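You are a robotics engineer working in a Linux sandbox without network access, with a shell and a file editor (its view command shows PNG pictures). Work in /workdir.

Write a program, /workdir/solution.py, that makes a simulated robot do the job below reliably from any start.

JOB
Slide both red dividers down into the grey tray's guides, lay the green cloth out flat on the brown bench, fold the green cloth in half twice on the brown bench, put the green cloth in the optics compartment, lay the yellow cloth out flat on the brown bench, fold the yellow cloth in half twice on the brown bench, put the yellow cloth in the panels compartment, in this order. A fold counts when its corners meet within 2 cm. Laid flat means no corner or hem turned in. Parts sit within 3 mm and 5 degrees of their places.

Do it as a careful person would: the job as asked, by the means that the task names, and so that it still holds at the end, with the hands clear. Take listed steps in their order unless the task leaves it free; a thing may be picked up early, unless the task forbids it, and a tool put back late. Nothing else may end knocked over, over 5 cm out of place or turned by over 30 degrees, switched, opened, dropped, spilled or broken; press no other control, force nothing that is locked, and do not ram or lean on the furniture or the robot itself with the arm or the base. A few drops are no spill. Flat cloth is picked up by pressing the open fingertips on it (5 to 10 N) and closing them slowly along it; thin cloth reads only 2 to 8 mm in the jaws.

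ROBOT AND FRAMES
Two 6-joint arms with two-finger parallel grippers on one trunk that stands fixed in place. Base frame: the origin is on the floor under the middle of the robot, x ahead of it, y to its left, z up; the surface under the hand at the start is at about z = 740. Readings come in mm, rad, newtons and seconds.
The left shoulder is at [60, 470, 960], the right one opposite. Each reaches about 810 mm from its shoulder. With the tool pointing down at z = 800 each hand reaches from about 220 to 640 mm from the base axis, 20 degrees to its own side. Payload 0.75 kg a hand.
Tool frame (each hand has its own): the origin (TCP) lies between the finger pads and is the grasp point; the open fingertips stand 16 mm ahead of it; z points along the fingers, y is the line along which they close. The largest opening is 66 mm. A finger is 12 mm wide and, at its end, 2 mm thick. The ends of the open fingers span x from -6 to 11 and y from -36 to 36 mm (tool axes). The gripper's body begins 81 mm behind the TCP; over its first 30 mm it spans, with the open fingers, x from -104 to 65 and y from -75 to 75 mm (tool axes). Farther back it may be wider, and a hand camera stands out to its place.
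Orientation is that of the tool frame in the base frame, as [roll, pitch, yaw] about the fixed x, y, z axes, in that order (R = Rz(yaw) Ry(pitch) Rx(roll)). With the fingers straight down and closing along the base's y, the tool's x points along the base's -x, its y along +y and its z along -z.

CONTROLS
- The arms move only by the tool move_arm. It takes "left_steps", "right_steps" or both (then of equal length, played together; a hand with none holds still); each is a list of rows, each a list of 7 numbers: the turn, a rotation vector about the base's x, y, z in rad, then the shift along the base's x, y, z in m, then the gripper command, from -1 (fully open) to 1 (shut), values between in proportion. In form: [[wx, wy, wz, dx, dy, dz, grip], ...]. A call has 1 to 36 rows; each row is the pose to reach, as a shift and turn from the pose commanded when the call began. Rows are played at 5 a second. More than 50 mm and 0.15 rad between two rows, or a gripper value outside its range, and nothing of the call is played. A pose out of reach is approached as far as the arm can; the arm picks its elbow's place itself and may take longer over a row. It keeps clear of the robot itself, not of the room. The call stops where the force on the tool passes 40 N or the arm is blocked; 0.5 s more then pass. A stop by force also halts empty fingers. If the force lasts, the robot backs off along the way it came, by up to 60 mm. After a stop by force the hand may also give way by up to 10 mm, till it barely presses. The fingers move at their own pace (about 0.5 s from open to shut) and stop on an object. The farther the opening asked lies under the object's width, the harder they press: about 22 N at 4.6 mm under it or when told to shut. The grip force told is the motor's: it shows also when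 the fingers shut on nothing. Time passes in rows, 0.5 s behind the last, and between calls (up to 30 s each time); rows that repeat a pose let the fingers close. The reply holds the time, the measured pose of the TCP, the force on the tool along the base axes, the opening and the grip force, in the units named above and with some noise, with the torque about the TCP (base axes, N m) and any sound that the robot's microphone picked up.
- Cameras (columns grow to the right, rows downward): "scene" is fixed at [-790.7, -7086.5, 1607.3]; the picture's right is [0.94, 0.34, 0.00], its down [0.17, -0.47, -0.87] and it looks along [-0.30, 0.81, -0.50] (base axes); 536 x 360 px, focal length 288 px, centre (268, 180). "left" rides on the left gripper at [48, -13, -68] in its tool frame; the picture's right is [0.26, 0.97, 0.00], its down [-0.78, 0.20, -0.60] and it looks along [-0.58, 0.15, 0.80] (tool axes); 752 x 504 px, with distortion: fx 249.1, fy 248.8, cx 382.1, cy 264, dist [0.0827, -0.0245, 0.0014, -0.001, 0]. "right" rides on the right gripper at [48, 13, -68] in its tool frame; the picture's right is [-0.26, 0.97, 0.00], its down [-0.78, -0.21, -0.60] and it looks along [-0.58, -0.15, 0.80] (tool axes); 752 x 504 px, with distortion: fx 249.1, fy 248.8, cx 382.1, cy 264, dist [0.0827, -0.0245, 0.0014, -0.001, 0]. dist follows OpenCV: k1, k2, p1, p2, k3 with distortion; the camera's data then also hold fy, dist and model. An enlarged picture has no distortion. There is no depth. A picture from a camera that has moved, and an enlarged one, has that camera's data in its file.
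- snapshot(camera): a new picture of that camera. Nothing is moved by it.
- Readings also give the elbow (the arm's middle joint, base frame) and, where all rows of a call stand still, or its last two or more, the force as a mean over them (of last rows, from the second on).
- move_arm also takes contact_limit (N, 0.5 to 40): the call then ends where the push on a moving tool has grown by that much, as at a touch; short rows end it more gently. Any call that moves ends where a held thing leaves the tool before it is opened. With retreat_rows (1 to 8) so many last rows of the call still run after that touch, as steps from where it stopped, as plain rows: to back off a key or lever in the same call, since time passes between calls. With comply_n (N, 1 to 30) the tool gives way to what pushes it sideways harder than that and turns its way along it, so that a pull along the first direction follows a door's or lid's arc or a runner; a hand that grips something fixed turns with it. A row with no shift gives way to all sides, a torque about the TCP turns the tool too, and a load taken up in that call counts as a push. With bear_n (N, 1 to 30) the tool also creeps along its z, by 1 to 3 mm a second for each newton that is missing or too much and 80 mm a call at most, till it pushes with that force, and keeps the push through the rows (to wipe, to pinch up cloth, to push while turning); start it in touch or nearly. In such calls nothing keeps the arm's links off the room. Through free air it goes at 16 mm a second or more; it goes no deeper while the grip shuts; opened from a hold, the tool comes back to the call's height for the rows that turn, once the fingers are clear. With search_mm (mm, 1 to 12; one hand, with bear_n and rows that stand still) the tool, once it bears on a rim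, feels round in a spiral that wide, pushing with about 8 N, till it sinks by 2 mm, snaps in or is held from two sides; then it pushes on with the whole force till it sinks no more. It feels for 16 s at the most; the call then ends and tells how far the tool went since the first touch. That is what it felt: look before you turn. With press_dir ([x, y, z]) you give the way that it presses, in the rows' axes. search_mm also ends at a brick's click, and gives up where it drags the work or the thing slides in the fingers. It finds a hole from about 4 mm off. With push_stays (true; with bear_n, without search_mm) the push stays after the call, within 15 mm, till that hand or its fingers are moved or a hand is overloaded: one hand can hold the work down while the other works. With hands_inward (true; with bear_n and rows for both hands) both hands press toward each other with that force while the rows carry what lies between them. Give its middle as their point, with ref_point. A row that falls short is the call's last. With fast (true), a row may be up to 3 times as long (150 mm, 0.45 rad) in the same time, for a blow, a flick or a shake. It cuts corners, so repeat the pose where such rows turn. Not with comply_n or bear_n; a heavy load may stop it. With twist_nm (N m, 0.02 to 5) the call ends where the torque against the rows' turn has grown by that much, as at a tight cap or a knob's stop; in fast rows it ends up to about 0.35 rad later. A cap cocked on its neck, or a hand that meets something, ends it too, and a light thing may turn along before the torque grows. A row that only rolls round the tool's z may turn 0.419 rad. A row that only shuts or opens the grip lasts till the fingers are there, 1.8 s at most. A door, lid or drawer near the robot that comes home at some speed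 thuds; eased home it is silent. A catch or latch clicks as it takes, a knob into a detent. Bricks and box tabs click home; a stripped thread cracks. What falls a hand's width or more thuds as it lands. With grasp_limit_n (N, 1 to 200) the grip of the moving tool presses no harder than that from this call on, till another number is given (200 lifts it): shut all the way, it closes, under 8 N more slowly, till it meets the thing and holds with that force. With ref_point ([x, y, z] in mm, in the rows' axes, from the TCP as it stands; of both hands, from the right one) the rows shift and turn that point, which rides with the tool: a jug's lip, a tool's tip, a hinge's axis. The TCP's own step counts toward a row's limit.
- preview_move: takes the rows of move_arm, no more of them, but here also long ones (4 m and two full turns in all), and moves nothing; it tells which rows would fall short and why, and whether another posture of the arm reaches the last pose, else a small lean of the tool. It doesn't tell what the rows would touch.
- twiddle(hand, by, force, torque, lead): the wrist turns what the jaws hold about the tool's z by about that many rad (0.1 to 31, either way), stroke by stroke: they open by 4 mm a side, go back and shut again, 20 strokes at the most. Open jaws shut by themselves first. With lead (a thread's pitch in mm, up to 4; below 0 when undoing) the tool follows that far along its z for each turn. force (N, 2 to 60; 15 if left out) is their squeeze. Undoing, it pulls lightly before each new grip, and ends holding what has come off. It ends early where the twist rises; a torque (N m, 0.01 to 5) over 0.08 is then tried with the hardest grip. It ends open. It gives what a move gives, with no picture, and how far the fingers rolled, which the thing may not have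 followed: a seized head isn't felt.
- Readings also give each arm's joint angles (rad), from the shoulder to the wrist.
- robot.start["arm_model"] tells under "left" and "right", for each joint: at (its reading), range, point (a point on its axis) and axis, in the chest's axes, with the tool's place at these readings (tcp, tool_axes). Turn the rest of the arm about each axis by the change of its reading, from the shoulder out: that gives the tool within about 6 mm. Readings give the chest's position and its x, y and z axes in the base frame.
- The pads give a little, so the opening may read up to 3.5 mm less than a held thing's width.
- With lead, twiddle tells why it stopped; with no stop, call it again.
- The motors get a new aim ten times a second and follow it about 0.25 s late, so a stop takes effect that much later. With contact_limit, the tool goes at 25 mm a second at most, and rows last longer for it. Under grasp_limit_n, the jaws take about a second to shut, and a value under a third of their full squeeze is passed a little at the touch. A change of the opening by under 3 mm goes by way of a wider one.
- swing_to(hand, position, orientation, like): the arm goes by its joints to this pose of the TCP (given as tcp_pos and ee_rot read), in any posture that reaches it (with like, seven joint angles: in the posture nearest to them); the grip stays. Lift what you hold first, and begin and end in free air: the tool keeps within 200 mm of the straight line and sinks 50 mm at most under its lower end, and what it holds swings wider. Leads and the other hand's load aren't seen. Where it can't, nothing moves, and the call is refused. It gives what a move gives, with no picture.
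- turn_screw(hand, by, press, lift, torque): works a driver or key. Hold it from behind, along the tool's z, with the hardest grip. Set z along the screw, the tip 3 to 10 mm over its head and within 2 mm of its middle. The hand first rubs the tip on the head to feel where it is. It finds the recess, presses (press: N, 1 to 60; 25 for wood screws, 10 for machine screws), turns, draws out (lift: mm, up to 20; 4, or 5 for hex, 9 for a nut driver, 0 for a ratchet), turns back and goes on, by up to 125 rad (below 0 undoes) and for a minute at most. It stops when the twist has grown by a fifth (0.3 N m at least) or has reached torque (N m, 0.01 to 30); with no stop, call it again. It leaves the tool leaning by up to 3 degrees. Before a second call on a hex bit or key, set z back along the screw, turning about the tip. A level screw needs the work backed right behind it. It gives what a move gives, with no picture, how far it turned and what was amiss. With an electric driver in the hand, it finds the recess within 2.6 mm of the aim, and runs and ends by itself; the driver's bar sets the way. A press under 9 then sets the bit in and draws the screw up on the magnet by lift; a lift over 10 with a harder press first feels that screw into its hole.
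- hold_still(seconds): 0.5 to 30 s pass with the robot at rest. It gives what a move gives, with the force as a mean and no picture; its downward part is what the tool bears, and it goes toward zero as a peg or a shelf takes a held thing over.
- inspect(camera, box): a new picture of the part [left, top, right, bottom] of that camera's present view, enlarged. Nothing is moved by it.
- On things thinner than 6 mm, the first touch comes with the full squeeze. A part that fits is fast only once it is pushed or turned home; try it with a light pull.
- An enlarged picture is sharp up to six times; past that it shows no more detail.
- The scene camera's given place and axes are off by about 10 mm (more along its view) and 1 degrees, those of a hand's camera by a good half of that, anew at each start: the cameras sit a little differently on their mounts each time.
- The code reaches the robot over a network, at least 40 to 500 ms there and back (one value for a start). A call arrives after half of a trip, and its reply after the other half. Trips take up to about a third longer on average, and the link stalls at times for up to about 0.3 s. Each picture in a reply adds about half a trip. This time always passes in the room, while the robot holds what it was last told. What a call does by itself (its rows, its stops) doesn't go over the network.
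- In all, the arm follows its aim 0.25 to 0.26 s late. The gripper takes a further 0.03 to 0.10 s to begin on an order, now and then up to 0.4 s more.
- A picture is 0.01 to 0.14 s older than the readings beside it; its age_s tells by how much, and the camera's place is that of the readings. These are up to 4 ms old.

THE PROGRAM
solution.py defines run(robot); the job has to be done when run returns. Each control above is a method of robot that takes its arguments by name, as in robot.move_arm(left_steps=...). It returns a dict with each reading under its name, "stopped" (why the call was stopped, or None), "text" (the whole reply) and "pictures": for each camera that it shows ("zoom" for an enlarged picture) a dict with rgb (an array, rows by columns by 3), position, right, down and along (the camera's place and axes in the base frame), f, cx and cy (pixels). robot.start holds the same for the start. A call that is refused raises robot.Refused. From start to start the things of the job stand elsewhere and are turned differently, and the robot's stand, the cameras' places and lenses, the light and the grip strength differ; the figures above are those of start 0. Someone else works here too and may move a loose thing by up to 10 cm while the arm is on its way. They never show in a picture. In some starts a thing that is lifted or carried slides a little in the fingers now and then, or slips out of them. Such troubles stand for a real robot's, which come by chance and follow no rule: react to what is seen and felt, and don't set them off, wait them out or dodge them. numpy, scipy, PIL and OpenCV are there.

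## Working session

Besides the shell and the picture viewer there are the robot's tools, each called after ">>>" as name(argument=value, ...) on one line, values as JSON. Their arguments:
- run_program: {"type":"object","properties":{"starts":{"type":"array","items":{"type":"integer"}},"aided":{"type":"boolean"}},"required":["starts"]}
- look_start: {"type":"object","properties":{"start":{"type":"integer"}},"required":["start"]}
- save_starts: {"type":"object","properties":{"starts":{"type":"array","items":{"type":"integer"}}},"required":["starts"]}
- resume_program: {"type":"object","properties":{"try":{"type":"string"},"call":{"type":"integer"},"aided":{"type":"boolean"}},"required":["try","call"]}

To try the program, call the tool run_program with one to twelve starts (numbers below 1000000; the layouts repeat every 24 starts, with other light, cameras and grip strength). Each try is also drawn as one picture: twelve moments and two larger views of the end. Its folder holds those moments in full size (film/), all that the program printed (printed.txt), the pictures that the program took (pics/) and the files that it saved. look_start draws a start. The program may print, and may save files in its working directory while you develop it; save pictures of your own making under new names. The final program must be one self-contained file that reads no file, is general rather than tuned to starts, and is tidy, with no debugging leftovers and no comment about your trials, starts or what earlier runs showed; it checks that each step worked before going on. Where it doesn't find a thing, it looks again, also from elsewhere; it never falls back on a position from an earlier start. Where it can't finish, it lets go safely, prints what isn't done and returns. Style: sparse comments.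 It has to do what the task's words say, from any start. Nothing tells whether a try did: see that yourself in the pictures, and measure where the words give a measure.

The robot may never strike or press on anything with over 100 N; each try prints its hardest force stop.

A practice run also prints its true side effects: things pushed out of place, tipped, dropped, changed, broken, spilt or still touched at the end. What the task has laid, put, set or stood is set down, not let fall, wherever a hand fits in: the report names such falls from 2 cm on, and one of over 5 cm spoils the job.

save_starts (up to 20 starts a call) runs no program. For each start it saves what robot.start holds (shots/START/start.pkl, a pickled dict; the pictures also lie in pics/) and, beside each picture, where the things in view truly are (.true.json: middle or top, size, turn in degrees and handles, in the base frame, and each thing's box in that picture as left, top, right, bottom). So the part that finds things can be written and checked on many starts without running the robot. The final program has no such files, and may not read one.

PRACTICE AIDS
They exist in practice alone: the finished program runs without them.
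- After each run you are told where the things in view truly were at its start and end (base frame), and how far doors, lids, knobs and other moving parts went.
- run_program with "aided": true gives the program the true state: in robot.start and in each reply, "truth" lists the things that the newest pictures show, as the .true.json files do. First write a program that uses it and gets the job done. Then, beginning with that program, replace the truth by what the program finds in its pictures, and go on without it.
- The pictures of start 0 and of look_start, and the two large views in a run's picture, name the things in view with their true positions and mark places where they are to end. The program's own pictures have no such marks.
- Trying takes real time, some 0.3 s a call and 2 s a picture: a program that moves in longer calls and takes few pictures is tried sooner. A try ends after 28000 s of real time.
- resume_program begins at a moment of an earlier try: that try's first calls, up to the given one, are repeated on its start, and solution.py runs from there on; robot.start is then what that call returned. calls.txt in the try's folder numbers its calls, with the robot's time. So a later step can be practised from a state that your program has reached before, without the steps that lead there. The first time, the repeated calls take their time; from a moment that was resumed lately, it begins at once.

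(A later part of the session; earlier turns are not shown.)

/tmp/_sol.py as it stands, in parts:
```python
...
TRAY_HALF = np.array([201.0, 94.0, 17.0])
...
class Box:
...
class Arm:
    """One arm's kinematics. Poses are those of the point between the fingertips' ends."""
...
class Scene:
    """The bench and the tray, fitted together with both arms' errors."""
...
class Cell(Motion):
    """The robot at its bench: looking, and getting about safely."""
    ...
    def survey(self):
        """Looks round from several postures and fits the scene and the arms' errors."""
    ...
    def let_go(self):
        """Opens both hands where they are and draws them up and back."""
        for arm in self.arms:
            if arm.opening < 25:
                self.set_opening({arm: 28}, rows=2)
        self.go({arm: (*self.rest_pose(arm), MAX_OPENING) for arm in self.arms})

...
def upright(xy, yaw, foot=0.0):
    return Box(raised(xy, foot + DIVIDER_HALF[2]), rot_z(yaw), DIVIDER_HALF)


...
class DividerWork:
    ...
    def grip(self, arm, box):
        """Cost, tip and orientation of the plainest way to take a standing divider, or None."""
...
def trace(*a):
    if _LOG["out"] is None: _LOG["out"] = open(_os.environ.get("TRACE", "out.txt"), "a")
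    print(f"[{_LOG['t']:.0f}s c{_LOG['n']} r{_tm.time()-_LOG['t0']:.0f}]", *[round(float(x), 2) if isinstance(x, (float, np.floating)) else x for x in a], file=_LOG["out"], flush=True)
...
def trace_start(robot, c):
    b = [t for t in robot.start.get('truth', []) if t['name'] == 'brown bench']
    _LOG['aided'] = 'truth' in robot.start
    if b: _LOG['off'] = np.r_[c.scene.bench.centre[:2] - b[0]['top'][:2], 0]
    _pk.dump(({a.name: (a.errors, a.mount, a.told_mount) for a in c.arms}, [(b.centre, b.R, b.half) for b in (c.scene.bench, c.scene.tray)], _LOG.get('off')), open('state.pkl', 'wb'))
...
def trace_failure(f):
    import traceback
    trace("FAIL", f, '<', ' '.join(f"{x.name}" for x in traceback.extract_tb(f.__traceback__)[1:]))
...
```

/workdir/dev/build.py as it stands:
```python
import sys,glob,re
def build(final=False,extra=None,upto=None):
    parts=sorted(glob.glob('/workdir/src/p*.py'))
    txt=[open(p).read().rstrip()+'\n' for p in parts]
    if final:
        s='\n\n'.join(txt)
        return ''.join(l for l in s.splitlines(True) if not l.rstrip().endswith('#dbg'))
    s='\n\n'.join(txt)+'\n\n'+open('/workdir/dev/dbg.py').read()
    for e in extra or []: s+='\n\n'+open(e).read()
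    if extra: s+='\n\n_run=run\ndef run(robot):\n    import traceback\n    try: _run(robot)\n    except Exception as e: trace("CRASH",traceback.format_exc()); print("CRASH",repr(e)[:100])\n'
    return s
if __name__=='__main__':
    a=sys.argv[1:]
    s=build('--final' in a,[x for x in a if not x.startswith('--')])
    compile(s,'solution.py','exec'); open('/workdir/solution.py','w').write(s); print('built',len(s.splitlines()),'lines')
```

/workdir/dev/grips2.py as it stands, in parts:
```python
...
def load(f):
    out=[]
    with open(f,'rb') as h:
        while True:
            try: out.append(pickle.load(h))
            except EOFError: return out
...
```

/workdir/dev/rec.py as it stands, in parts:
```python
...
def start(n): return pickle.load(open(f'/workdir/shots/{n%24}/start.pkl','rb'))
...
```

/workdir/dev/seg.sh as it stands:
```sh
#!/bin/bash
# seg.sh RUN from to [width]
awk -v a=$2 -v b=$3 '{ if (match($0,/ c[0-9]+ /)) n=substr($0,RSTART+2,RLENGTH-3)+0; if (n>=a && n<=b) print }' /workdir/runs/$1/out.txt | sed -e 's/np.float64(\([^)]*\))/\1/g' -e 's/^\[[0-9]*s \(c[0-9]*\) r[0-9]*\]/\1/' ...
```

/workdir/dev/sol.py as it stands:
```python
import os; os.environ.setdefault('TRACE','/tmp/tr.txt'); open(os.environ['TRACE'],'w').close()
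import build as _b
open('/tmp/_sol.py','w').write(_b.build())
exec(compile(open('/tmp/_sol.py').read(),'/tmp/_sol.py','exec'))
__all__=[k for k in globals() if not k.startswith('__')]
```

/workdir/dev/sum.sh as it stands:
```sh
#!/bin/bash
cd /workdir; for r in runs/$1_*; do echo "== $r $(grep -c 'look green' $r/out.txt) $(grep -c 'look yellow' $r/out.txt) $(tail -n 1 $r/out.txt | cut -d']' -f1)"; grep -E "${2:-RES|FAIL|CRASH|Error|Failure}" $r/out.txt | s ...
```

```bash
cd /workdir/dev && cat > t20.py <<'E'
import sol, rec, json, pickle, numpy as np, time
from sol import *
def things(st):
    out=[]
    for cam in ('scene','left','right'):
        d=json.load(open(f'/workdir/shots/{st}/pics/000_{cam}.true.json')); d=d if isinstance(d,list) else d['things']
        out+=[t for t in d if not any(u['name']==t['name'] and u.get('centre')==t.get('centre') for u in out)]
    return out
for st in range(24):
    d=things(st)
    S=rec.start(st); c=Cell.__new__(Cell); c.left,c.right=c.arms=[Arm(n,S) for n in ('left','right')]
    c.scene=Scene.__new__(Scene); t=([t for t in d if t['name']=='cloth tray']+[dict(centre=[500,-500,757])])[0]; c.scene.tray=Box(t['centre'],np.eye(3),TRAY_HALF)
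    w=DividerWork.__new__(DividerWork); w.cell=c; w.views=[]; w.loose=[upright(np.array(t['centre']),np.radians(t['yaw'])) for t in d if t['name']=='divider']
    sol.cloth_near=lambda *a: False
    out=[]; t0=time.time()
    for b in w.loose:
        for a in c.arms[::-1]:
            g=w.grip(a,b)
            out.append(f"{a.name[0]} " + ('-' if not g else f"{g[0]:.2f} al{(g[2][:,2]@b.R[:,0]):.2f} as{(g[2][:,2]@b.R[:,1]):.2f}"))
    print(st,[b.centre[:2].astype(int).tolist() for b in w.loose],out,round(time.time()-t0,1))
E
python3 t20.py 2>&1 | cut -c1-220
```

```text
0 [[439, 32], [332, -16]] ['r 1.02 al-0.29 as0.20', 'l 0.00 al0.00 as0.00', 'r 0.00 al0.00 as0.00', 'l 0.00 al0.00 as0.00'] 0.1
1 [[394, -157], [550, -75]] ['r 0.00 al0.00 as0.00', 'l 2.30 al-0.56 as0.28', 'r 0.15 al-0.15 as-0.00', 'l -'] 0.4
2 [[332, 27], [565, 40]] ['r 0.00 al0.00 as0.00', 'l 0.00 al0.00 as0.00', 'r 3.80 al-0.54 as-0.45', 'l 0.45 al-0.43 as-0.00'] 0.3
3 [[328, -45], [509, -60]] ['r 0.00 al0.00 as0.00', 'l 0.00 al0.00 as0.00', 'r 0.00 al0.00 as0.00', 'l -'] 0.3
4 [[348, -4], [535, -49]] ['r 0.00 al0.00 as0.00', 'l 0.00 al0.00 as0.00', 'r 0.73 al-0.43 as-0.10', 'l 0.80 al-0.56 as0.00'] 0.1
5 [[350, -11], [544, 9]] ['r 0.00 al0.00 as0.00', 'l 0.00 al0.00 as0.00', 'r -', 'l 0.45 al0.43 as-0.00'] 0.3
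6 [[454, 35], [299, 126]] ['r 0.30 al-0.30 as0.00', 'l 0.00 al0.00 as0.00', 'r 0.30 al0.30 as-0.00', 'l 0.00 al0.00 as0.00'] 0.1
7 [[621, -181], [371, -127]] ['r 0.15 al0.15 as0.00', 'l -', 'r 0.00 al0.00 as0.00', 'l 0.60 al0.56 as-0.00'] 0.2
8 [[566, -99], [397, -89]] ['r 1.32 al-0.00 as-0.30', 'l -', 'r 0.00 al0.00 as0.00', 'l 2.08 al-0.00 as-0.39'] 0.5
9 [[384, -64], [601, -64]] ['r 0.00 al0.00 as0.00', 'l 0.87 al-0.15 as-0.20', 'r 0.88 al-0.56 as-0.09', 'l -'] 0.3
10 [[347, -170], [599, -83]] ['r 0.00 al0.00 as0.00', 'l 2.30 al0.56 as0.28', 'r 0.60 al-0.56 as0.00', 'l -'] 0.4
11 [[369, -267], [606, -326]] ['r 0.00 al0.00 as0.00', 'l -', 'r 0.00 al0.00 as0.00', 'l -'] 0.4
12 [[387, 73], [535, -1]] ['r 0.30 al-0.30 as-0.00', 'l 0.00 al0.00 as0.00', 'r -', 'l 0.30 al0.30 as-0.00'] 0.4
13 [[390, -28], [582, 58]] ['r 0.00 al0.00 as0.00', 'l 0.00 al0.00 as0.00', 'r 3.06 al0.55 as-0.37', 'l 1.55 al-0.43 as-0.19'] 0.3
14 [[445, -54], [642, -131]] ['r 0.00 al0.00 as0.00', 'l 0.30 al0.30 as0.00', 'r 0.80 al0.56 as-0.00', 'l -'] 0.3
15 [[376, -197], [522, -126]] ['r 0.00 al0.00 as0.00', 'l 0.97 al-0.56 as0.00', 'r 0.00 al0.00 as0.00', 'l -'] 0.3
16 [[413, -40], [647, 96]] ['r 0.00 al0.00 as0.00', 'l 0.15 al-0.15 as-0.00', 'r -', 'l 0.45 al-0.43 as0.00'] 0.2
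17 [[563, -49], [382, -78]] ['r 1.17 al-0.43 as0.19', 'l 1.70 al0.56 as0.19', 'r 0.00 al0.00 as0.00', 'l 1.32 al0.00 as-0.30'] 0.3
18 [[517, 47], [351, -4]] ['r 0.60 al-0.56 as-0.00', 'l 0.58 al0.30 as0.10', 'r 0.00 al0.00 as0.00', 'l 0.00 al0.00 as0.00'] 0.1
19 [[475, -174], [373, -23]] ['r 0.00 al0.00 as0.00', 'l -', 'r 0.00 al0.00 as0.00', 'l 0.00 al0.00 as0.00'] 0.2
20 [[320, -43], [483, -47]] ['r 0.00 al0.00 as0.00', 'l 0.00 al0.00 as0.00', 'r 0.00 al0.00 as0.00', 'l 3.00 al-0.00 as-0.48'] 0.2
21 [[529, -5], [358, -48]] ['r 0.73 al0.43 as-0.10', 'l 0.73 al-0.43 as-0.10', 'r 0.00 al0.00 as0.00', 'l 0.00 al0.00 as0.00'] 0.1
22 [[522, -41], [458, 75]] ['r 0.43 al-0.15 as-0.10', 'l 1.08 al-0.56 as0.09', 'r 0.45 al0.43 as-0.00', 'l 0.00 al0.00 as0.00'] 0.1
23 [[314, -75], [531, -10]] ['r 0.00 al0.00 as0.00', 'l 0.15 al0.15 as0.00', 'r 1.62 al0.29 as-0.29', 'l 0.45 al-0.43 as-0.00'] 0.2
```

```bash
cd /workdir && grep -c "] grasp" runs/*/out.txt 2>/dev/null | awk -F: '{s+=$2; if($2>0)n++} END {print s" grasps in "n" runs"}'; grep -h -E "FAIL.*divider" runs/*/out.txt | sed -e 's/^\[[^]]*\]//' | cut -c1-60 | sort | uniq -c; grep -l "slipped out" runs/*/out.txt; cat > dev/x38.py <<'E'
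def run(robot):
    c = Cell(robot)
    try:
        views = c.survey(); trace_start(robot, c)
        DividerWork(c, views).run()
        trace('RES dividers done')
    except Failure as f:
        trace_failure(f)
    c.let_go()
E
python3 dev/build.py dev/x38.py
```

```text
171 grasps in 60 runs
     12  FAIL no divider can be taken
      2  FAIL the divider didn't stay in its guides
     15  FAIL the divider doesn't go into its guides
      3  FAIL the divider doesn't reach the tray's floor
      5  FAIL the divider isn't in the fingers
      5  FAIL the divider isn't where it should be
      1  FAIL the divider slipped out
      1  FAIL the dividers aren't both in their guides < run
      6  FAIL the fingers missed the divider
runs/014_start16/out.txt
built 2440 lines
```

>>> run_program(starts=[32,33,46,41,47,38,34,29,42,45,28,24], aided=true)

```text
start 32: the program ran to its end; ended at 116 s after 59 calls; force stops 0; side effects: none; picture: runs/099_start32/film.png
truly, at the start (base frame, mm): divider middle [566.0, -98.0, 762.0], turned 116.0 degrees; divider middle [397.0, -89.0, 762.0], turned 47.0 degrees; green cloth middle [339.0, 274.0, 756.0], its own corners [[373.0, 272.0, 741.0], [335.0, 201.0, 741.0], [380.0, 177.0, 769.0], [364.0, 393.0, 742.0]], 31% lying open; brown bench top [585.0, -100.0, 740.0], turned -90.0 degrees; optics compartment top [365.0, -410.0, 744.0], turned -90.0 degrees; yellow cloth middle [578.0, 181.0, 762.0], its own corners [[502.0, 255.0, 741.0], [535.0, 179.0, 741.0], [552.0, 112.0, 741.0], [656.0, 100.0, 743.0]], 23% lying open; panels compartment top [589.0, -410.0, 744.0], turned -90.0 degrees; cloth tray middle [477.0, -410.0, 757.0], turned -90.0 degrees
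truly, at the end (base frame, mm): divider middle [455.0, -410.0, 766.0], turned 90.0 degrees; divider middle [497.0, -410.0, 766.0], turned 90.0 degrees; green cloth middle [339.0, 274.0, 756.0], its own corners [[373.0, 272.0, 741.0], [335.0, 201.0, 741.0], [380.0, 177.0, 769.0], [364.0, 393.0, 742.0]], 31% lying open; brown bench top [585.0, -100.0, 740.0], turned -90.0 degrees; optics compartment top [364.0, -410.0, 744.0], turned -90.0 degrees; yellow cloth middle [578.0, 181.0, 762.0], its own corners [[502.0, 255.0, 741.0], [535.0, 179.0, 741.0], [552.0, 112.0, 741.0], [656.0, 100.0, 743.0]], 23% lying open; panels compartment top [588.0, -410.0, 744.0], turned -90.0 degrees; cloth tray middle [476.0, -410.0, 757.0], turned -90.0 degrees

start 33: the program ran to its end; ended at 192 s after 96 calls; force stops 0; side effects: none; picture: runs/099_start33/film.png
truly, at the start (base frame, mm): divider middle [384.0, -64.0, 762.0], turned 53.0 degrees; divider middle [601.0, -64.0, 762.0], turned 173.0 degrees; green cloth middle [398.0, 294.0, 758.0], its own corners [[382.0, 288.0, 740.0], [333.0, 218.0, 749.0], [372.0, 262.0, 766.0], [457.0, 340.0, 741.0]], 29% lying open; brown bench top [635.0, -50.0, 740.0], turned -90.0 degrees; optics compartment top [415.0, -360.0, 744.0], turned -90.0 degrees; yellow cloth middle [590.0, 246.0, 762.0], its own corners [[560.0, 348.0, 741.0], [558.0, 278.0, 741.0], [522.0, 173.0, 741.0], [632.0, 224.0, 775.0]], 21% lying open; cloth tray middle [527.0, -360.0, 757.0], turned -90.0 degrees
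truly, at the end (base frame, mm): divider middle [545.0, -361.0, 766.0], turned 90.0 degrees; divider middle [503.0, -360.0, 766.0], turned 90.0 degrees; green cloth middle [398.0, 294.0, 758.0], its own corners [[382.0, 288.0, 740.0], [333.0, 218.0, 749.0], [372.0, 262.0, 766.0], [457.0, 340.0, 741.0]], 29% lying open; brown bench top [635.0, -50.0, 740.0], turned -90.0 degrees; optics compartment top [412.0, -361.0, 744.0], turned -90.0 degrees; yellow cloth middle [590.0, 246.0, 762.0], its own corners [[560.0, 348.0, 741.0], [558.0, 278.0, 741.0], [522.0, 173.0, 741.0], [632.0, 224.0, 775.0]], 21% lying open; panels compartment top [636.0, -359.0, 744.0], turned -90.0 degrees; cloth tray middle [524.0, -360.0, 757.0], turned -90.0 degrees

start 46: the program ran to its end; ended at 127 s after 68 calls; force stops 0; side effects: none; picture: runs/099_start46/film.png
truly, at the start (base frame, mm): divider middle [522.0, -41.0, 762.0], turned 173.0 degrees; divider middle [458.0, 75.0, 762.0], turned 49.0 degrees; green cloth middle [332.0, 355.0, 754.0], its own corners [[364.0, 330.0, 741.0], [304.0, 290.0, 762.0], [331.0, 238.0, 756.0], [384.0, 413.0, 741.0]], 31% lying open; brown bench top [585.0, 100.0, 740.0], turned -90.0 degrees; optics compartment top [365.0, -210.0, 744.0], turned -90.0 degrees; yellow cloth middle [559.0, 337.0, 762.0], its own corners [[507.0, 436.0, 741.0], [517.0, 353.0, 741.0], [558.0, 237.0, 741.0], [606.0, 256.0, 764.0]], 21% lying open; panels compartment top [589.0, -210.0, 744.0], turned -90.0 degrees; cloth tray middle [477.0, -210.0, 757.0], turned -90.0 degrees
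truly, at the end (base frame, mm): divider middle [498.0, -210.0, 766.0], turned 90.0 degrees; divider middle [457.0, -210.0, 766.0], turned 90.0 degrees; green cloth middle [332.0, 355.0, 754.0], its own corners [[364.0, 330.0, 741.0], [304.0, 290.0, 762.0], [331.0, 238.0, 756.0], [384.0, 413.0, 741.0]], 31% lying open; brown bench top [585.0, 100.0, 740.0], turned -90.0 degrees; optics compartment top [365.0, -211.0, 744.0], turned -90.0 degrees; yellow cloth middle [559.0, 337.0, 762.0], its own corners [[507.0, 436.0, 741.0], [517.0, 353.0, 741.0], [558.0, 237.0, 741.0], [606.0, 256.0, 764.0]], 21% lying open; panels compartment top [589.0, -210.0, 744.0], turned -90.0 degrees; cloth tray middle [477.0, -210.0, 757.0], turned -90.0 degrees

start 41: the program ran to its end; ended at 145 s after 79 calls; force stops 0; side effects: none; picture: runs/099_start41/film.png
truly, at the start (base frame, mm): divider middle [563.0, -49.0, 762.0], turned -82.0 degrees; divider middle [382.0, -78.0, 762.0], turned 40.0 degrees; green cloth middle [322.0, 354.0, 758.0], its own corners [[325.0, 336.0, 740.0], [301.0, 270.0, 752.0], [398.0, 268.0, 777.0], [358.0, 456.0, 741.0]], 32% lying open; brown bench top [585.0, 0.0, 740.0], turned -90.0 degrees; optics compartment top [365.0, -310.0, 744.0], turned -90.0 degrees; yellow cloth middle [532.0, 239.0, 753.0], its own corners [[502.0, 381.0, 741.0], [489.0, 249.0, 740.0], [481.0, 164.0, 741.0], [657.0, 241.0, 746.0]], 42% lying open; panels compartment top [589.0, -310.0, 744.0], turned -90.0 degrees
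truly, at the end (base frame, mm): divider middle [454.0, -310.0, 766.0], turned -90.0 degrees; divider middle [495.0, -311.0, 766.0], turned 90.0 degrees; green cloth middle [322.0, 354.0, 758.0], its own corners [[325.0, 336.0, 740.0], [301.0, 270.0, 752.0], [398.0, 268.0, 777.0], [358.0, 456.0, 741.0]], 32% lying open; brown bench top [585.0, 0.0, 740.0], turned -90.0 degrees; optics compartment top [363.0, -310.0, 744.0], turned -90.0 degrees; yellow cloth middle [532.0, 239.0, 753.0], its own corners [[502.0, 381.0, 741.0], [489.0, 249.0, 740.0], [481.0, 164.0, 741.0], [657.0, 241.0, 746.0]], 42% lying open; panels compartment top [587.0, -311.0, 744.0], turned -90.0 degrees; cloth tray middle [475.0, -310.0, 757.0], turned -90.0 degrees

start 47: the program ran to its end; ended at 125 s after 76 calls; force stops 0; side effects: none; picture: runs/099_start47/film.png
truly, at the start (base frame, mm): divider middle [314.0, -75.0, 762.0], turned -117.0 degrees; divider middle [531.0, -10.0, 762.0], turned 110.0 degrees; green cloth middle [318.0, 238.0, 754.0], its own corners [[338.0, 228.0, 741.0], [257.0, 179.0, 756.0], [302.0, 130.0, 765.0], [405.0, 303.0, 741.0]], 32% lying open; brown bench top [585.0, 0.0, 740.0], turned -90.0 degrees; optics compartment top [365.0, -310.0, 744.0], turned -90.0 degrees; yellow cloth middle [557.0, 282.0, 755.0], its own corners [[534.0, 388.0, 741.0], [507.0, 327.0, 741.0], [512.0, 196.0, 741.0], [612.0, 183.0, 744.0]], 27% lying open; panels compartment top [589.0, -310.0, 744.0], turned -90.0 degrees
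truly, at the end (base frame, mm): divider middle [498.0, -310.0, 766.0], turned -90.0 degrees; divider middle [456.0, -311.0, 766.0], turned 90.0 degrees; green cloth middle [318.0, 238.0, 754.0], its own corners [[338.0, 228.0, 741.0], [257.0, 179.0, 756.0], [302.0, 130.0, 765.0], [405.0, 303.0, 741.0]], 32% lying open; brown bench top [585.0, 0.0, 740.0], turned -90.0 degrees; optics compartment top [365.0, -310.0, 744.0], turned -90.0 degrees; yellow cloth middle [557.0, 282.0, 755.0], its own corners [[534.0, 388.0, 741.0], [507.0, 327.0, 741.0], [512.0, 196.0, 741.0], [612.0, 183.0, 744.0]], 27% lying open; panels compartment top [589.0, -310.0, 744.0], turned -90.0 degrees; cloth tray middle [477.0, -310.0, 757.0], turned -90.0 degrees

start 38: the program ran to its end; ended at 227 s after 145 calls; force stops 0; side effects: none; picture: runs/099_start38/film.png
truly, at the start (base frame, mm): divider middle [445.0, -54.0, 762.0], turned -76.0 degrees; divider middle [642.0, -131.0, 762.0], turned 73.0 degrees; green cloth middle [373.0, 224.0, 754.0], its own corners [[409.0, 198.0, 741.0], [348.0, 148.0, 742.0], [424.0, 120.0, 765.0], [417.0, 314.0, 741.0]], 34% lying open; brown bench top [635.0, -50.0, 740.0], turned -90.0 degrees; optics compartment top [415.0, -360.0, 744.0], turned -90.0 degrees; yellow cloth middle [626.0, 204.0, 760.0], its own corners [[596.0, 305.0, 741.0], [623.0, 204.0, 740.0], [641.0, 85.0, 741.0], [628.0, 229.0, 799.0]], 24% lying open
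truly, at the end (base frame, mm): divider middle [546.0, -360.0, 766.0], turned -90.0 degrees; divider middle [503.0, -361.0, 766.0], turned 90.0 degrees; green cloth middle [373.0, 224.0, 754.0], its own corners [[409.0, 198.0, 741.0], [348.0, 148.0, 742.0], [424.0, 120.0, 765.0], [417.0, 314.0, 741.0]], 34% lying open; brown bench top [635.0, -50.0, 740.0], turned -90.0 degrees; optics compartment top [413.0, -360.0, 744.0], turned -90.0 degrees; yellow cloth middle [626.0, 204.0, 760.0], its own corners [[596.0, 305.0, 741.0], [623.0, 204.0, 740.0], [641.0, 85.0, 741.0], [628.0, 229.0, 799.0]], 24% lying open; panels compartment top [637.0, -361.0, 744.0], turned -90.0 degrees; cloth tray middle [525.0, -360.0, 757.0], turned -90.0 degrees

start 34: the program ran to its end; ended at 115 s after 65 calls; force stops 0; side effects: none; picture: runs/099_start34/film.png
truly, at the start (base frame, mm): divider middle [347.0, -170.0, 762.0], turned -118.0 degrees; divider middle [599.0, -83.0, 762.0], turned -105.0 degrees; green cloth middle [356.0, 179.0, 759.0], its own corners [[356.0, 177.0, 740.0], [310.0, 121.0, 764.0], [369.0, 67.0, 741.0], [412.0, 248.0, 741.0]], 28% lying open; brown bench top [585.0, -100.0, 740.0], turned -90.0 degrees; optics compartment top [365.0, -410.0, 744.0], turned -90.0 degrees; yellow cloth middle [566.0, 184.0, 760.0], its own corners [[491.0, 263.0, 741.0], [554.0, 187.0, 741.0], [578.0, 98.0, 741.0], [605.0, 94.0, 783.0]], 19% lying open; panels compartment top [589.0, -410.0, 744.0], turned -90.0 degrees; cloth tray middle [477.0, -410.0, 757.0], turned -90.0 degrees
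truly, at the end (base frame, mm): divider middle [496.0, -410.0, 766.0], turned -90.0 degrees; divider middle [454.0, -411.0, 766.0], turned -90.0 degrees; green cloth middle [356.0, 179.0, 759.0], its own corners [[356.0, 177.0, 740.0], [310.0, 121.0, 764.0], [369.0, 67.0, 741.0], [412.0, 248.0, 741.0]], 28% lying open; brown bench top [585.0, -100.0, 740.0], turned -90.0 degrees; optics compartment top [363.0, -410.0, 744.0], turned -90.0 degrees; yellow cloth middle [566.0, 184.0, 760.0], its own corners [[491.0, 263.0, 741.0], [554.0, 187.0, 741.0], [578.0, 98.0, 741.0], [605.0, 94.0, 783.0]], 19% lying open; panels compartment top [587.0, -411.0, 744.0], turned -90.0 degrees; cloth tray middle [475.0, -410.0, 757.0], turned -90.0 degrees

start 29: the program ran to its end; ended at 133 s after 78 calls; force stops 0; side effects: none; picture: runs/099_start29/film.png
truly, at the start (base frame, mm): divider middle [350.0, -12.0, 762.0], turned 100.0 degrees; divider middle [544.0, 9.0, 762.0], turned -57.0 degrees; green cloth middle [362.0, 260.0, 754.0], its own corners [[398.0, 247.0, 741.0], [339.0, 186.0, 745.0], [367.0, 155.0, 776.0], [389.0, 316.0, 741.0]], 25% lying open; brown bench top [635.0, -50.0, 740.0], turned -90.0 degrees; optics compartment top [415.0, -360.0, 744.0], turned -90.0 degrees; yellow cloth middle [605.0, 224.0, 762.0], its own corners [[532.0, 294.0, 741.0], [577.0, 220.0, 741.0], [592.0, 141.0, 741.0], [662.0, 143.0, 745.0]], 21% lying open; panels compartment top [639.0, -360.0, 744.0], turned -90.0 degrees
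truly, at the end (base frame, mm): divider middle [547.0, -361.0, 766.0], turned 90.0 degrees; divider middle [505.0, -360.0, 766.0], turned -90.0 degrees; green cloth middle [362.0, 260.0, 754.0], its own corners [[398.0, 247.0, 741.0], [339.0, 186.0, 745.0], [367.0, 155.0, 776.0], [389.0, 316.0, 741.0]], 25% lying open; brown bench top [635.0, -50.0, 740.0], turned -90.0 degrees; optics compartment top [414.0, -360.0, 744.0], turned -90.0 degrees; panels compartment top [638.0, -360.0, 744.0], turned -90.0 degrees; cloth tray middle [526.0, -360.0, 757.0], turned -90.0 degrees

start 42: the program ran to its end; ended at 109 s after 61 calls; force stops 0; side effects: none; picture: runs/099_start42/film.png
truly, at the start (base frame, mm): divider middle [517.0, 47.0, 762.0], turned -106.0 degrees; divider middle [351.0, -4.0, 762.0], turned -56.0 degrees; green cloth middle [346.0, 385.0, 759.0], its own corners [[353.0, 361.0, 741.0], [316.0, 300.0, 764.0], [329.0, 363.0, 778.0], [398.0, 452.0, 741.0]], 27% lying open; brown bench top [585.0, 0.0, 740.0], turned -90.0 degrees; optics compartment top [365.0, -310.0, 744.0], turned -90.0 degrees; yellow cloth middle [567.0, 258.0, 757.0], its own corners [[524.0, 367.0, 742.0], [534.0, 273.0, 741.0], [510.0, 179.0, 741.0], [611.0, 247.0, 741.0]], 24% lying open; panels compartment top [589.0, -310.0, 744.0], turned -90.0 degrees; cloth tray middle [477.0, -310.0, 757.0], turned -90.0 degrees
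truly, at the end (base frame, mm): divider middle [455.0, -310.0, 766.0], turned -90.0 degrees; divider middle [498.0, -310.0, 766.0], turned -90.0 degrees; green cloth middle [346.0, 385.0, 759.0], its own corners [[353.0, 361.0, 741.0], [316.0, 300.0, 764.0], [329.0, 363.0, 778.0], [398.0, 452.0, 741.0]], 27% lying open; brown bench top [585.0, 0.0, 740.0], turned -90.0 degrees; optics compartment top [364.0, -310.0, 744.0], turned -90.0 degrees; yellow cloth middle [567.0, 258.0, 757.0], its own corners [[524.0, 367.0, 742.0], [534.0, 273.0, 741.0], [510.0, 179.0, 741.0], [611.0, 247.0, 741.0]], 24% lying open; panels compartment top [588.0, -310.0, 744.0], turned -90.0 degrees; cloth tray middle [476.0, -310.0, 757.0], turned -90.0 degrees

start 45: the program ran to its end; ended at 108 s after 62 calls; force stops 0; side effects: none; picture: runs/099_start45/film.png
truly, at the start (base frame, mm): divider middle [529.0, -5.0, 762.0], turned 92.0 degrees; divider middle [358.0, -48.0, 762.0], turned -56.0 degrees; green cloth middle [343.0, 358.0, 754.0], its own corners [[381.0, 342.0, 740.0], [335.0, 280.0, 744.0], [417.0, 269.0, 763.0], [367.0, 463.0, 741.0]], 34% lying open; brown bench top [585.0, 0.0, 740.0], turned -90.0 degrees; optics compartment top [365.0, -310.0, 744.0], turned -90.0 degrees; yellow cloth middle [591.0, 220.0, 761.0], its own corners [[614.0, 351.0, 741.0], [550.0, 228.0, 740.0], [565.0, 141.0, 741.0], [553.0, 241.0, 773.0]], 24% lying open; panels compartment top [589.0, -310.0, 744.0], turned -90.0 degrees; cloth tray middle [477.0, -310.0, 757.0], turned -90.0 degrees
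truly, at the end (base frame, mm): divider middle [456.0, -311.0, 766.0], turned 90.0 degrees; divider middle [498.0, -310.0, 766.0], turned -90.0 degrees; green cloth middle [343.0, 358.0, 754.0], its own corners [[381.0, 342.0, 740.0], [335.0, 280.0, 744.0], [417.0, 269.0, 763.0], [367.0, 463.0, 741.0]], 34% lying open; brown bench top [585.0, 0.0, 740.0], turned -90.0 degrees; optics compartment top [365.0, -310.0, 744.0], turned -90.0 degrees; yellow cloth middle [591.0, 220.0, 761.0], its own corners [[614.0, 351.0, 741.0], [550.0, 228.0, 740.0], [565.0, 141.0, 741.0], [553.0, 241.0, 773.0]], 24% lying open; panels compartment top [589.0, -310.0, 744.0], turned -90.0 degrees; cloth tray middle [477.0, -310.0, 757.0], turned -90.0 degrees

start 28: the program ran to its end; ended at 121 s after 62 calls; force stops 0; side effects: none; picture: runs/099_start28/film.png
truly, at the start (base frame, mm): divider middle [348.0, -4.0, 762.0], turned 78.0 degrees; divider middle [535.0, -49.0, 762.0], turned 160.0 degrees; green cloth middle [342.0, 351.0, 758.0], its own corners [[341.0, 342.0, 740.0], [301.0, 293.0, 761.0], [333.0, 328.0, 807.0], [436.0, 407.0, 741.0]], 26% lying open; brown bench top [585.0, 0.0, 740.0], turned -90.0 degrees; optics compartment top [365.0, -310.0, 744.0], turned -90.0 degrees; yellow cloth middle [586.0, 267.0, 756.0], its own corners [[526.0, 355.0, 746.0], [574.0, 286.0, 740.0], [597.0, 140.0, 741.0], [635.0, 279.0, 750.0]], 22% lying open; panels compartment top [589.0, -310.0, 744.0], turned -90.0 degrees; cloth tray middle [477.0, -310.0, 757.0], turned -90.0 degrees
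truly, at the end (base frame, mm): divider middle [498.0, -309.0, 766.0], turned 90.0 degrees; divider middle [456.0, -310.0, 766.0], turned 90.0 degrees; green cloth middle [342.0, 351.0, 758.0], its own corners [[341.0, 342.0, 740.0], [301.0, 293.0, 761.0], [333.0, 328.0, 807.0], [436.0, 407.0, 741.0]], 26% lying open; brown bench top [585.0, 0.0, 740.0], turned -90.0 degrees; optics compartment top [365.0, -310.0, 744.0], turned -90.0 degrees; yellow cloth middle [586.0, 267.0, 756.0], its own corners [[526.0, 355.0, 746.0], [574.0, 286.0, 740.0], [597.0, 140.0, 741.0], [635.0, 279.0, 750.0]], 22% lying open; panels compartment top [589.0, -310.0, 744.0], turned -90.0 degrees; cloth tray middle [477.0, -310.0, 757.0], turned -90.0 degrees

start 24: the program ran to its end; ended at 135 s after 82 calls; force stops 0; side effects: none; picture: runs/099_start24/film.png
truly, at the start (base frame, mm): divider middle [439.0, 32.0, 762.0], turned -54.0 degrees; divider middle [332.0, -16.0, 762.0], turned 86.0 degrees; green cloth middle [424.0, 390.0, 760.0], its own corners [[414.0, 370.0, 741.0], [377.0, 331.0, 744.0], [416.0, 279.0, 756.0], [491.0, 452.0, 741.0]], 30% lying open; brown bench top [635.0, 50.0, 740.0], turned -90.0 degrees; optics compartment top [415.0, -260.0, 744.0], turned -90.0 degrees; yellow cloth middle [626.0, 289.0, 758.0], its own corners [[574.0, 374.0, 743.0], [599.0, 297.0, 741.0], [616.0, 204.0, 741.0], [611.0, 346.0, 760.0]], 22% lying open; panels compartment top [639.0, -260.0, 744.0], turned -90.0 degrees; cloth tray middle [527.0, -260.0, 757.0], turned -90.0 degrees
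truly, at the end (base frame, mm): divider middle [506.0, -260.0, 766.0], turned -90.0 degrees; divider middle [548.0, -259.0, 766.0], turned 90.0 degrees; green cloth middle [424.0, 390.0, 760.0], its own corners [[414.0, 370.0, 741.0], [377.0, 331.0, 744.0], [416.0, 279.0, 756.0], [491.0, 452.0, 741.0]], 30% lying open; brown bench top [635.0, 50.0, 740.0], turned -90.0 degrees; optics compartment top [415.0, -260.0, 744.0], turned -90.0 degrees; yellow cloth middle [626.0, 289.0, 758.0], its own corners [[574.0, 374.0, 743.0], [599.0, 297.0, 741.0], [616.0, 204.0, 741.0], [611.0, 346.0, 760.0]], 22% lying open; panels compartment top [639.0, -260.0, 744.0], turned -90.0 degrees; cloth tray middle [527.0, -260.0, 757.0], turned -90.0 degrees
```

```bash
cd /workdir; dev/sum.sh 099 "FAIL|entered|seated|rises|RES|STOP" 130 | grep -v "rises 0 0"
```

```text
== runs/099_start24 0 0 [130s c81 r122
[52s c33] STOP stopped in row 5 (right hand): the held thing left the tool; the commanded pose is now the measured one
[53s c34] FAIL the divider slipped out
[93s c60] entered (0,0) [ 89.17   0.68  17.22 -89.83   0.95  17.2 ] [-3.4 -1.3  0.4]
[94s c61] seated [ 90.23   0.37   0.84 -88.77   0.43   0.27] [-7.4 -2.3  4.7]
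[118s c74] entered (0,0) [ 90.23   0.35  12.07 -88.77   0.24  11.85] [-3.8 -0.5 -0.1]
[120s c75] seated [ 89.36   0.24  -0.01 -89.64   0.44   0.42] [-2.4 -1.8  4.6]
[130s c81] RES dividers done
== runs/099_start28 0 0 [117s c61 r102
[74s c40] entered (0,0) [ 90.96   0.06  13.31 -88.04  -0.04  13.42] [-2.4 -0.3  0.9]
[75s c41] seated [ 90.98   0.13  -1.17 -88.02  -0.41  -0.82] [-6.3 -1.   2.9]
[104s c54] entered (0,0) [ 89.34   0.77  13.32 -89.66   0.82  13.52] [-3.6 -1.3  0.6]
[105s c55] seated [ 88.97   0.53  -0.4  -90.02   1.13  -0.46] [-1.2  0.1  3.8]
[117s c61] RES dividers done
== runs/099_start29 0 0 [128s c77 r112
[64s c40] entered (0,0) [ 88.25   1.1   16.17 -90.74   1.4   15.75] [-2.6 -0.5 -0.5]
[66s c41] seated [ 88.33   0.23  -0.55 -90.67   0.2   -0.14] [-8.  -0.4  4.6]
[116s c70] entered (0,0) [ 90.13   0.17  14.65 -88.87   0.69  14.63] [-1.8  0.   0.2]
[118s c71] seated [ 90.03   0.04  -0.98 -88.97   0.08  -1.08] [-3.8  0.1  0.9]
[128s c77] RES dividers done
== runs/099_start32 0 0 [110s c58 r106
[71s c38] entered (0,0) [ 89.76   1.05  12.59 -89.24   1.2   12.82] [-2.6 -0.5 -0.1]
[72s c39] seated [ 89.79   1.14  -0.62 -89.21   1.06  -1.15] [-0.3  0.5  2.1]
[97s c51] entered (0,0) [ 89.32   1.14  14.38 -89.67   0.02  14.11] [-3.1 -0.5 -0.7]
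[99s c52] seated [ 89.12   1.45  -0.43 -89.87   0.45  -0.18] [-0.7  0.4  3.9]
[110s c58] RES dividers done
== runs/099_start33 0 0 [188s c95 r165
[73s c39] entered (0,0) [ 89.05  -0.88  16.14 -89.95  -0.6   16.71] [-3.8  1.3  0.4]
[75s c40] seated [ 88.76  -0.58  -0.97 -90.24  -0.85  -1.38] [-4.2 -0.7  0. ]
[106s c55] entered (0,0) [ 91.76  -3.97  16.96 -87.23  -5.77  16.89] [-1.9 -1.3  2.2]
[119s c62] entered (0,3.5) [ 89.25  -1.09  15.87 -89.75  -1.3   16.64] [-4.  -1.8  2. ]
[121s c63] seated [ 88.28  -3.26   5.74 -90.72  -3.4    6.68] [-7.3 -3.2 12.4]
[133s c68] entered (3,1.5) [ 89.19  -2.66  21.69 -89.8   -1.89  21.29] [-5.4 -2.6  7.6]
[145s c74] entered (-3,1.5) [ 91.87  -0.25  16.6  -87.12  -2.07  16.38] [-3.1 -1.1  1.4]
[147s c75] seated [ 91.13  -2.42   5.52 -87.87  -3.39   6.25] [-7.9 -2.3 13.6]
[160s c81] entered (0,-2.5) [ 90.81  -2.28  17.49 -88.19  -2.67  17.17] [-2.7 -0.2  1.6]
[162s c82] seated [ 91.83  -4.03   6.13 -87.17  -4.49   6.  ] [-7.3 -1.6 13.9]
[175s c88] entered (5.5,0) [ 88.95  -2.48  15.98 -90.03   0.01  15.32] [-0.8 -2.   1.3]
[177s c89] seated [ 89.18  -2.9    0.43 -89.79  -0.22  -0.27] [-3.4 -2.1  5.1]
[188s c95] RES dividers done
== runs/099_start34 0 0 [110s c64 r101
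[60s c38] entered (0,0) [ 90.39   0.    14.05 -88.61   0.01  14.5 ] [-3.4 -0.7 -0.7]
[62s c39] seated [ 90.32  -0.29  -0.41 -88.68  -0.27  -0.32] [-2.   1.1  4.4]
[87s c52] entered (0,0) [ 88.52  -6.85  22.95 -90.46  -4.76  22.26] [-3.6  0.6 11.7]
[97s c57] entered (0,3.5) [ 90.63  -1.2   14.82 -88.37  -1.13  14.27] [-2.3  1.8 -0.9]
[98s c58] seated [ 90.62  -1.46   0.27 -88.38  -1.34  -0.2 ] [-4.2 -0.1  3.9]
[110s c64] RES dividers done
== runs/099_start38 0 0 [222s c144 r199
[52s c35] STOP stopped in row 8 (right hand): the held thing left the tool; the commanded pose is now the measured one
[54s c37] FAIL the divider slipped out
[92s c64] entered (0,0) [ 90.13   0.26  13.84 -88.87   0.59  14.26] [-4.3 -0.5  0.8]
[94s c65] seated [ 90.2    0.11  -0.66 -88.8    0.39  -0.37] [-2.6  0.2  4.4]
[117s c79] entered (0,0) [ 86.67  -9.6   29.77 -92.28  -6.75  26.41] [-7.4 -3.6 19.7]
[127s c85] entered (0,3.5) [ 90.86  -2.07  21.88 -88.13  -1.59  20.1 ] [-4.   1.   6.9]
[130s c88] FAIL the divider has turned in the fingers
[185s c122] entered (0,0) [ 89.17   0.54  12.9  -89.83   0.22  13.6 ] [-3.5 -0.1 -0.4]
[186s c123] seated [ 89.22   0.43  -0.79 -89.78  -0.27  -0.13] [-3.  -0.8  4. ]
[222s c144] RES dividers done
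== runs/099_start41 0 0 [140s c78 r119
[64s c38] entered (0,0) [ 89.85  -0.72  15.18 -89.15  -0.36  14.29] [-2.3 -1.2 -0.6]
[65s c39] seated [ 90.11  -0.88  -0.42 -88.88   0.42  -1.06] [-0.7 -0.2  3. ]
[90s c53] entered (0,0) [ 90.91  -1.05  15.31 -88.08  -0.83  14.68] [-1.7 -0.7  1.6]
[92s c54] seated [ 90.32  -2.6    2.55 -88.67  -1.36   2.86] [-4.9 -2.9 12.8]
[104s c60] rises 30 0
[127s c71] entered (0,0) [ 90.25  -1.18  14.71 -88.75  -0.83  15.14] [-2.2 -1.7 -0.3]
[129s c72] seated [ 90.33  -1.88  -2.02 -88.67  -1.48  -1.5 ] [-5.1 -2.   4.1]
[140s c78] rises 1 0
[140s c78] RES dividers done
== runs/099_start42 0 0 [104s c60 r103
[65s c40] entered (0,0) [ 89.45   1.63  12.81 -89.54   0.31  12.88] [-2.7 -0.5 -0.2]
[66s c41] seated [ 89.21   0.6   -1.23 -89.79  -0.41  -0.86] [-2.5  0.6  5.3]
[91s c53] entered (0,0) [ 89.28   0.42  13.4  -89.72   0.63  12.94] [-2.7 -0.9  0.7]
[92s c54] seated [ 89.04   0.88   0.23 -89.96   0.49  -0.1 ] [-2.4 -2.1  3.1]
[104s c60] RES dividers done
== runs/099_start45 0 0 [104s c61 r106
[64s c40] entered (0,0) [ 89.95  -0.52  13.64 -89.05  -1.18  13.66] [-3.4 -1.5  0.2]
[66s c41] seated [ 90.01  -0.65  -1.29 -88.99  -1.35  -1.34] [-2.  -1.2  3.4]
[91s c54] entered (0,0) [ 91.55  -0.44  13.64 -87.45   0.21  13.6 ] [-2.4 -0.3  0.9]
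[92s c55] seated [ 91.05   0.46  -0.22 -87.95   0.35  -0.89] [-0.9 -0.7  2.3]
[104s c61] RES dividers done
== runs/099_start46 0 0 [122s c67 r111
[68s c40] entered (0,0) [ 93.44  -2.69  23.34 -85.52  -5.03  20.75] [-5.  -4.3  7.6]
[79s c45] entered (0,3.5) [ 89.05  -1.63  15.92 -89.95  -1.2   16.66] [-3.8 -3.8 -1. ]
[80s c46] seated [ 89.85  -1.89   3.32 -89.14  -2.19   3.98] [-5.3 -2.   4.1]
[109s c60] entered (0,0) [ 91.28   2.7   11.78 -87.72   2.64  12.38] [-5.8 -0.2  1.7]
[110s c61] seated [ 91.01   2.59  -1.22 -87.99   1.66  -0.95] [-3.   0.8  1.8]
[122s c67] RES dividers done
== runs/099_start47 0 0 [121s c75 r110
[59s c38] entered (0,0) [ 90.78  -0.31  13.95 -88.22  -0.24  14.52] [-4.8 -2.1 -1.3]
[61s c39] seated [ 90.62   0.06  -2.32 -88.38  -0.13  -1.56] [-2.6  0.   0.1]
[109s c68] entered (0,0) [ 89.69  -1.74  14.12 -89.31  -1.26  13.8 ] [-2.  -1.  -0.5]
[111s c69] seated [ 89.48  -1.77  -1.21 -89.52  -0.87  -0.93] [-0.2 -0.3  0.9]
[121s c75] RES dividers done
```

```bash
cd /workdir && dev/seg.sh 099_start24 28 50 210 | grep -v candidate; echo; dev/seg.sh 099_start38 28 145 210 | grep -v -E "candidate|fit_held"; cat runs/099_start24/calls.txt | sed -n 30,36p | cut -c1-200; ls runs/099_start24
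```

```text
c30 refit [-0.66  1.07 -1.7 ] [ 0.74  2.06 -0.39] [139  16 122   4   5  19] 1.0
c32 grasp right 11.2 [ 0.31 -0.73  0.11] [0. 0.] [-40.89   0.11  -0.  ]
c33 STOP stopped in row 5 (right hand): the held thing left the tool; the commanded pose is now the measured one
c34 FAIL the divider slipped out
c48 tray [ 525.56 -260.85  757.  ] 0.06 [32  2 51  1 33 24 73 19 20 93 42 25 33  3 14  1 26  1 47  1 35] 0.85 0.47 [([527.0,-260.0,757.0],-90.0)]
c48 dividers [(array([328.27,-17.9 ,765.51]),84.9,1.0),(array([435.83, 32.53,761.99]),125.7,1.0)]

c30 refit [-0.36  0.43  0.56] [ 0.15 -0.93  0.09] [ 11   5 127 112   5  19] 1.0
c32 grasp right 11.2 [-1.26 -0.42 -2.92] [0. 0.] [-41.15   0.28  -0.  ]
c34 held [-42.11  -0.09  -3.62] world [447.37 -52.86 814.32] [  1.79  -0.05 104.18] [([443.0,-54.0,815.0],-76.0,1),([642.0,-131.0,762.0],73.0,0)]
c35 STOP stopped in row 8 (right hand): the held thing left the tool; the commanded pose is now the measured one
c37 FAIL the divider slipped out
c51 tray [ 532.75 -360.86  757.  ] -0.15 [ 27   3  35  48  21   3  41  47   1  19   2  35  40 101   3  22   8   5  30   8  30   3  58  16  17] 0.81 0.54 [([527.0,-360.0,757.0],-90.0)]
c51 dividers [(array([ 648.  ,-130.08, 762.12]),73.4,1.0),(array([ 466.22,-112.22, 761.06]),100.6,1.0)]
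c54 refit [ 0.11  0.24 -0.9 ] [ 0.53 -0.66 -0.08] [ 10   5 124 108   5  19] 1.0
c56 grasp right 11.3 [-1.02 -1.36 -2.07] [0. 0.] [-41.59   0.24  -0.  ]
c58 held [-43.27  -0.29  -3.56] world [ 463.66 -110.64  816.71] [  2.24  -0.1  100.82] [([459.0,-111.0,818.0],-80.0,1),([642.0,-131.0,762.0],73.0,0)]
c60 held [-42.66  -0.1   -5.13] world [ 553.57 -361.94  826.98] [-2.2  -0.51 89.28] [([549.0,-361.0,827.0],-91.0,2),([642.0,-131.0,762.0],73.0,0)]
c60 tray [ 532.2  -360.55  757.  ] -0.11 [129  11  33] 1.0 0.22 [([527.0,-360.0,757.0],-90.0)]
c63 over [ 0.57 -2.9   0.32]
c64 entered (0,0) [ 90.13   0.26  13.84 -88.87   0.59  14.26] [-4.3 -0.5  0.8]
c65 seated [ 90.2    0.11  -0.66 -88.8    0.39  -0.37] [-2.6  0.2  4.4]
c69 refit [-1.72  1.15  0.38] [ 1.3  -0.24 -0.17] [  0  23 103 105   5   9] 1.0
c71 grasp right 11.3 [ 2.94 -1.88 -3.54] [0.27 0.55] [-39.78  -0.79  -0.  ]
c73 held [-38.47  -0.09  22.03] world [ 649.21 -130.29  811.12] [-3.69 -2.04 71.65] [([547.0,-360.0,766.0],-90.0,0),([644.0,-132.0,812.0],71.0,4)]
c75 held [-38.76  -0.27  22.95] world [ 515.11 -359.13  829.56] [ 0.67 -1.33 89.59] [([547.0,-360.0,766.0],-90.0,0),([510.0,-360.0,832.0],89.0,1)]
c75 tray [ 528.56 -361.28  757.  ] 0.14 [28 62 53] 0.72 4.37 [([525.0,-360.0,757.0],-90.0)]
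c78 over [ 1.12  0.43 -0.26]
c79 entered (0,0) [ 86.67  -9.6   29.77 -92.28  -6.75  26.41] [-7.4 -3.6 19.7]
c82 held [-38.48   0.21  22.7 ] world [ 508.54 -358.86  818.85] [-0.28  1.11 90.36] [([547.0,-360.0,766.0],-90.0,0),([503.0,-360.0,820.0],90.0,1)]
c82 tray [ 528.09 -361.3   757.  ] 0.15 [40 50 52] 0.68 4.85 [([525.0,-360.0,757.0],-90.0)]
c84 over [ 0.42 -0.79 -1.13]
c85 entered (0,3.5) [ 90.86  -2.07  21.88 -88.13  -1.59  20.1 ] [-4.   1.   6.9]
c88 FAIL the divider has turned in the fingers
c105 tray [ 531.29 -360.95  757.  ] -0.22 [ 27   3  33  46  21   3  42   1  19   2  35  40 103   3  22   6   4  28   8   1  31   3  54  17  18] 0.81 1.35 [([525.0,-360.0,757.0],-90.0)]
c105 dividers [(array([343.23,-93.27,760.82]),85.4,1.0),(array([ 553.98,-360.6 , 763.88]),90.7,1.0)]
c109 tray [ 530.98 -360.37  757.  ] -0.07 [139  47  42  22  41  25 142  48] 1.0 1.34 [([525.0,-360.0,757.0],-90.0)]
c109 rises 0 0
c109 rises 0 0
c109 in tray {1: array([[ 89.31, -1.81,  0.21],
       [-89.68, -1.77, -2.33]])} [([547.0,-360.0,766.0],0),([337.0,-94.0,762.0],0)]
c112 refit [-0.17  0.18  0.04] [-0.39 -0.69 -0.26] [ 10   6 127 108   6  19] 1.0
c114 grasp right 11.2 [ 0.15 -1.1  -0.42] [0. 0.] [-41.32   0.27   0.  ]
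c116 held [-42.8   -0.27  -1.06] world [342.15 -92.42 817.18] [-0.21  0.5  85.41] [([547.0,-360.0,766.0],-90.0,0),([337.0,-93.0,818.0],85.0,0)]
c118 held [-42.59   0.04  -2.35] world [ 507.74 -363.17  820.84] [-0.16 -0.84 89.74] [([547.0,-360.0,766.0],-90.0,0),([503.0,-362.0,821.0],90.0,0)]
c118 tray [ 529.72 -360.74  757.  ] -0.12 [133   1   7  31] 1.0 1.45 [([525.0,-360.0,757.0],-90.0)]
c121 over [-1.78  1.62 -1.96]
c122 entered (0,0) [ 89.17   0.54  12.9  -89.83   0.22  13.6 ] [-3.5 -0.1 -0.4]
c123 seated [ 89.22   0.43  -0.79 -89.78  -0.27  -0.13] [-3.  -0.8  4. ]
c129 tray [ 529.83 -360.85  757.  ] -0.26 [139  48  37  24  37  24 142  48] 1.0 0.72 [([524.0,-360.0,757.0],-90.0)]
c129 rises 0 0
c129 rises 0 0
c129 in tray {1: array([[ 89.4 , -2.23,  0.04],
       [-89.58, -2.52, -2.76]]),-1: array([[ 89.87,  1.95, -2.74],
       [-89.1 ,  1.11,  0.24]])} [([546.0,-360.0,766.0],0),([503.0,-361.0,766.0],0)]
c144 tray [ 530.09 -360.77  757.  ] -0.23 [139  47  38  23  35  25 142  48] 1.0 0.39 [([525.0,-360.0,757.0],-90.0)]
c144 rises 0 0
c144 rises 0 0
c144 in tray {1: array([[ 89.49, -2.08, -0.16],
       [-89.5 , -2.13, -2.23]]),-1: array([[ 89.79,  1.57, -2.33],
       [-89.19,  0.94,  0.2 ]])} [([546.0,-360.0,766.0],0),([503.0,-361.0,766.0],0)]
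c144 RES dividers done
30 46.1 s snapshot
31 48.1 s move_arm
32 50.1 s move_arm
33 52.4 s move_arm
34 53.4 s move_arm
35 54.7 s move_arm
36 57.4 s move_arm
calls.txt
d_0030_box.jpg
d_0051_box.jpg
d_0055_box.jpg
d_0057_box.jpg
d_0065_box.jpg
d_0069_box.jpg
d_0071_box.jpg
d_0081_box.jpg
film
film.png
out.txt
pics
printed.txt
rec.pkl
solution.py
state.pkl
```

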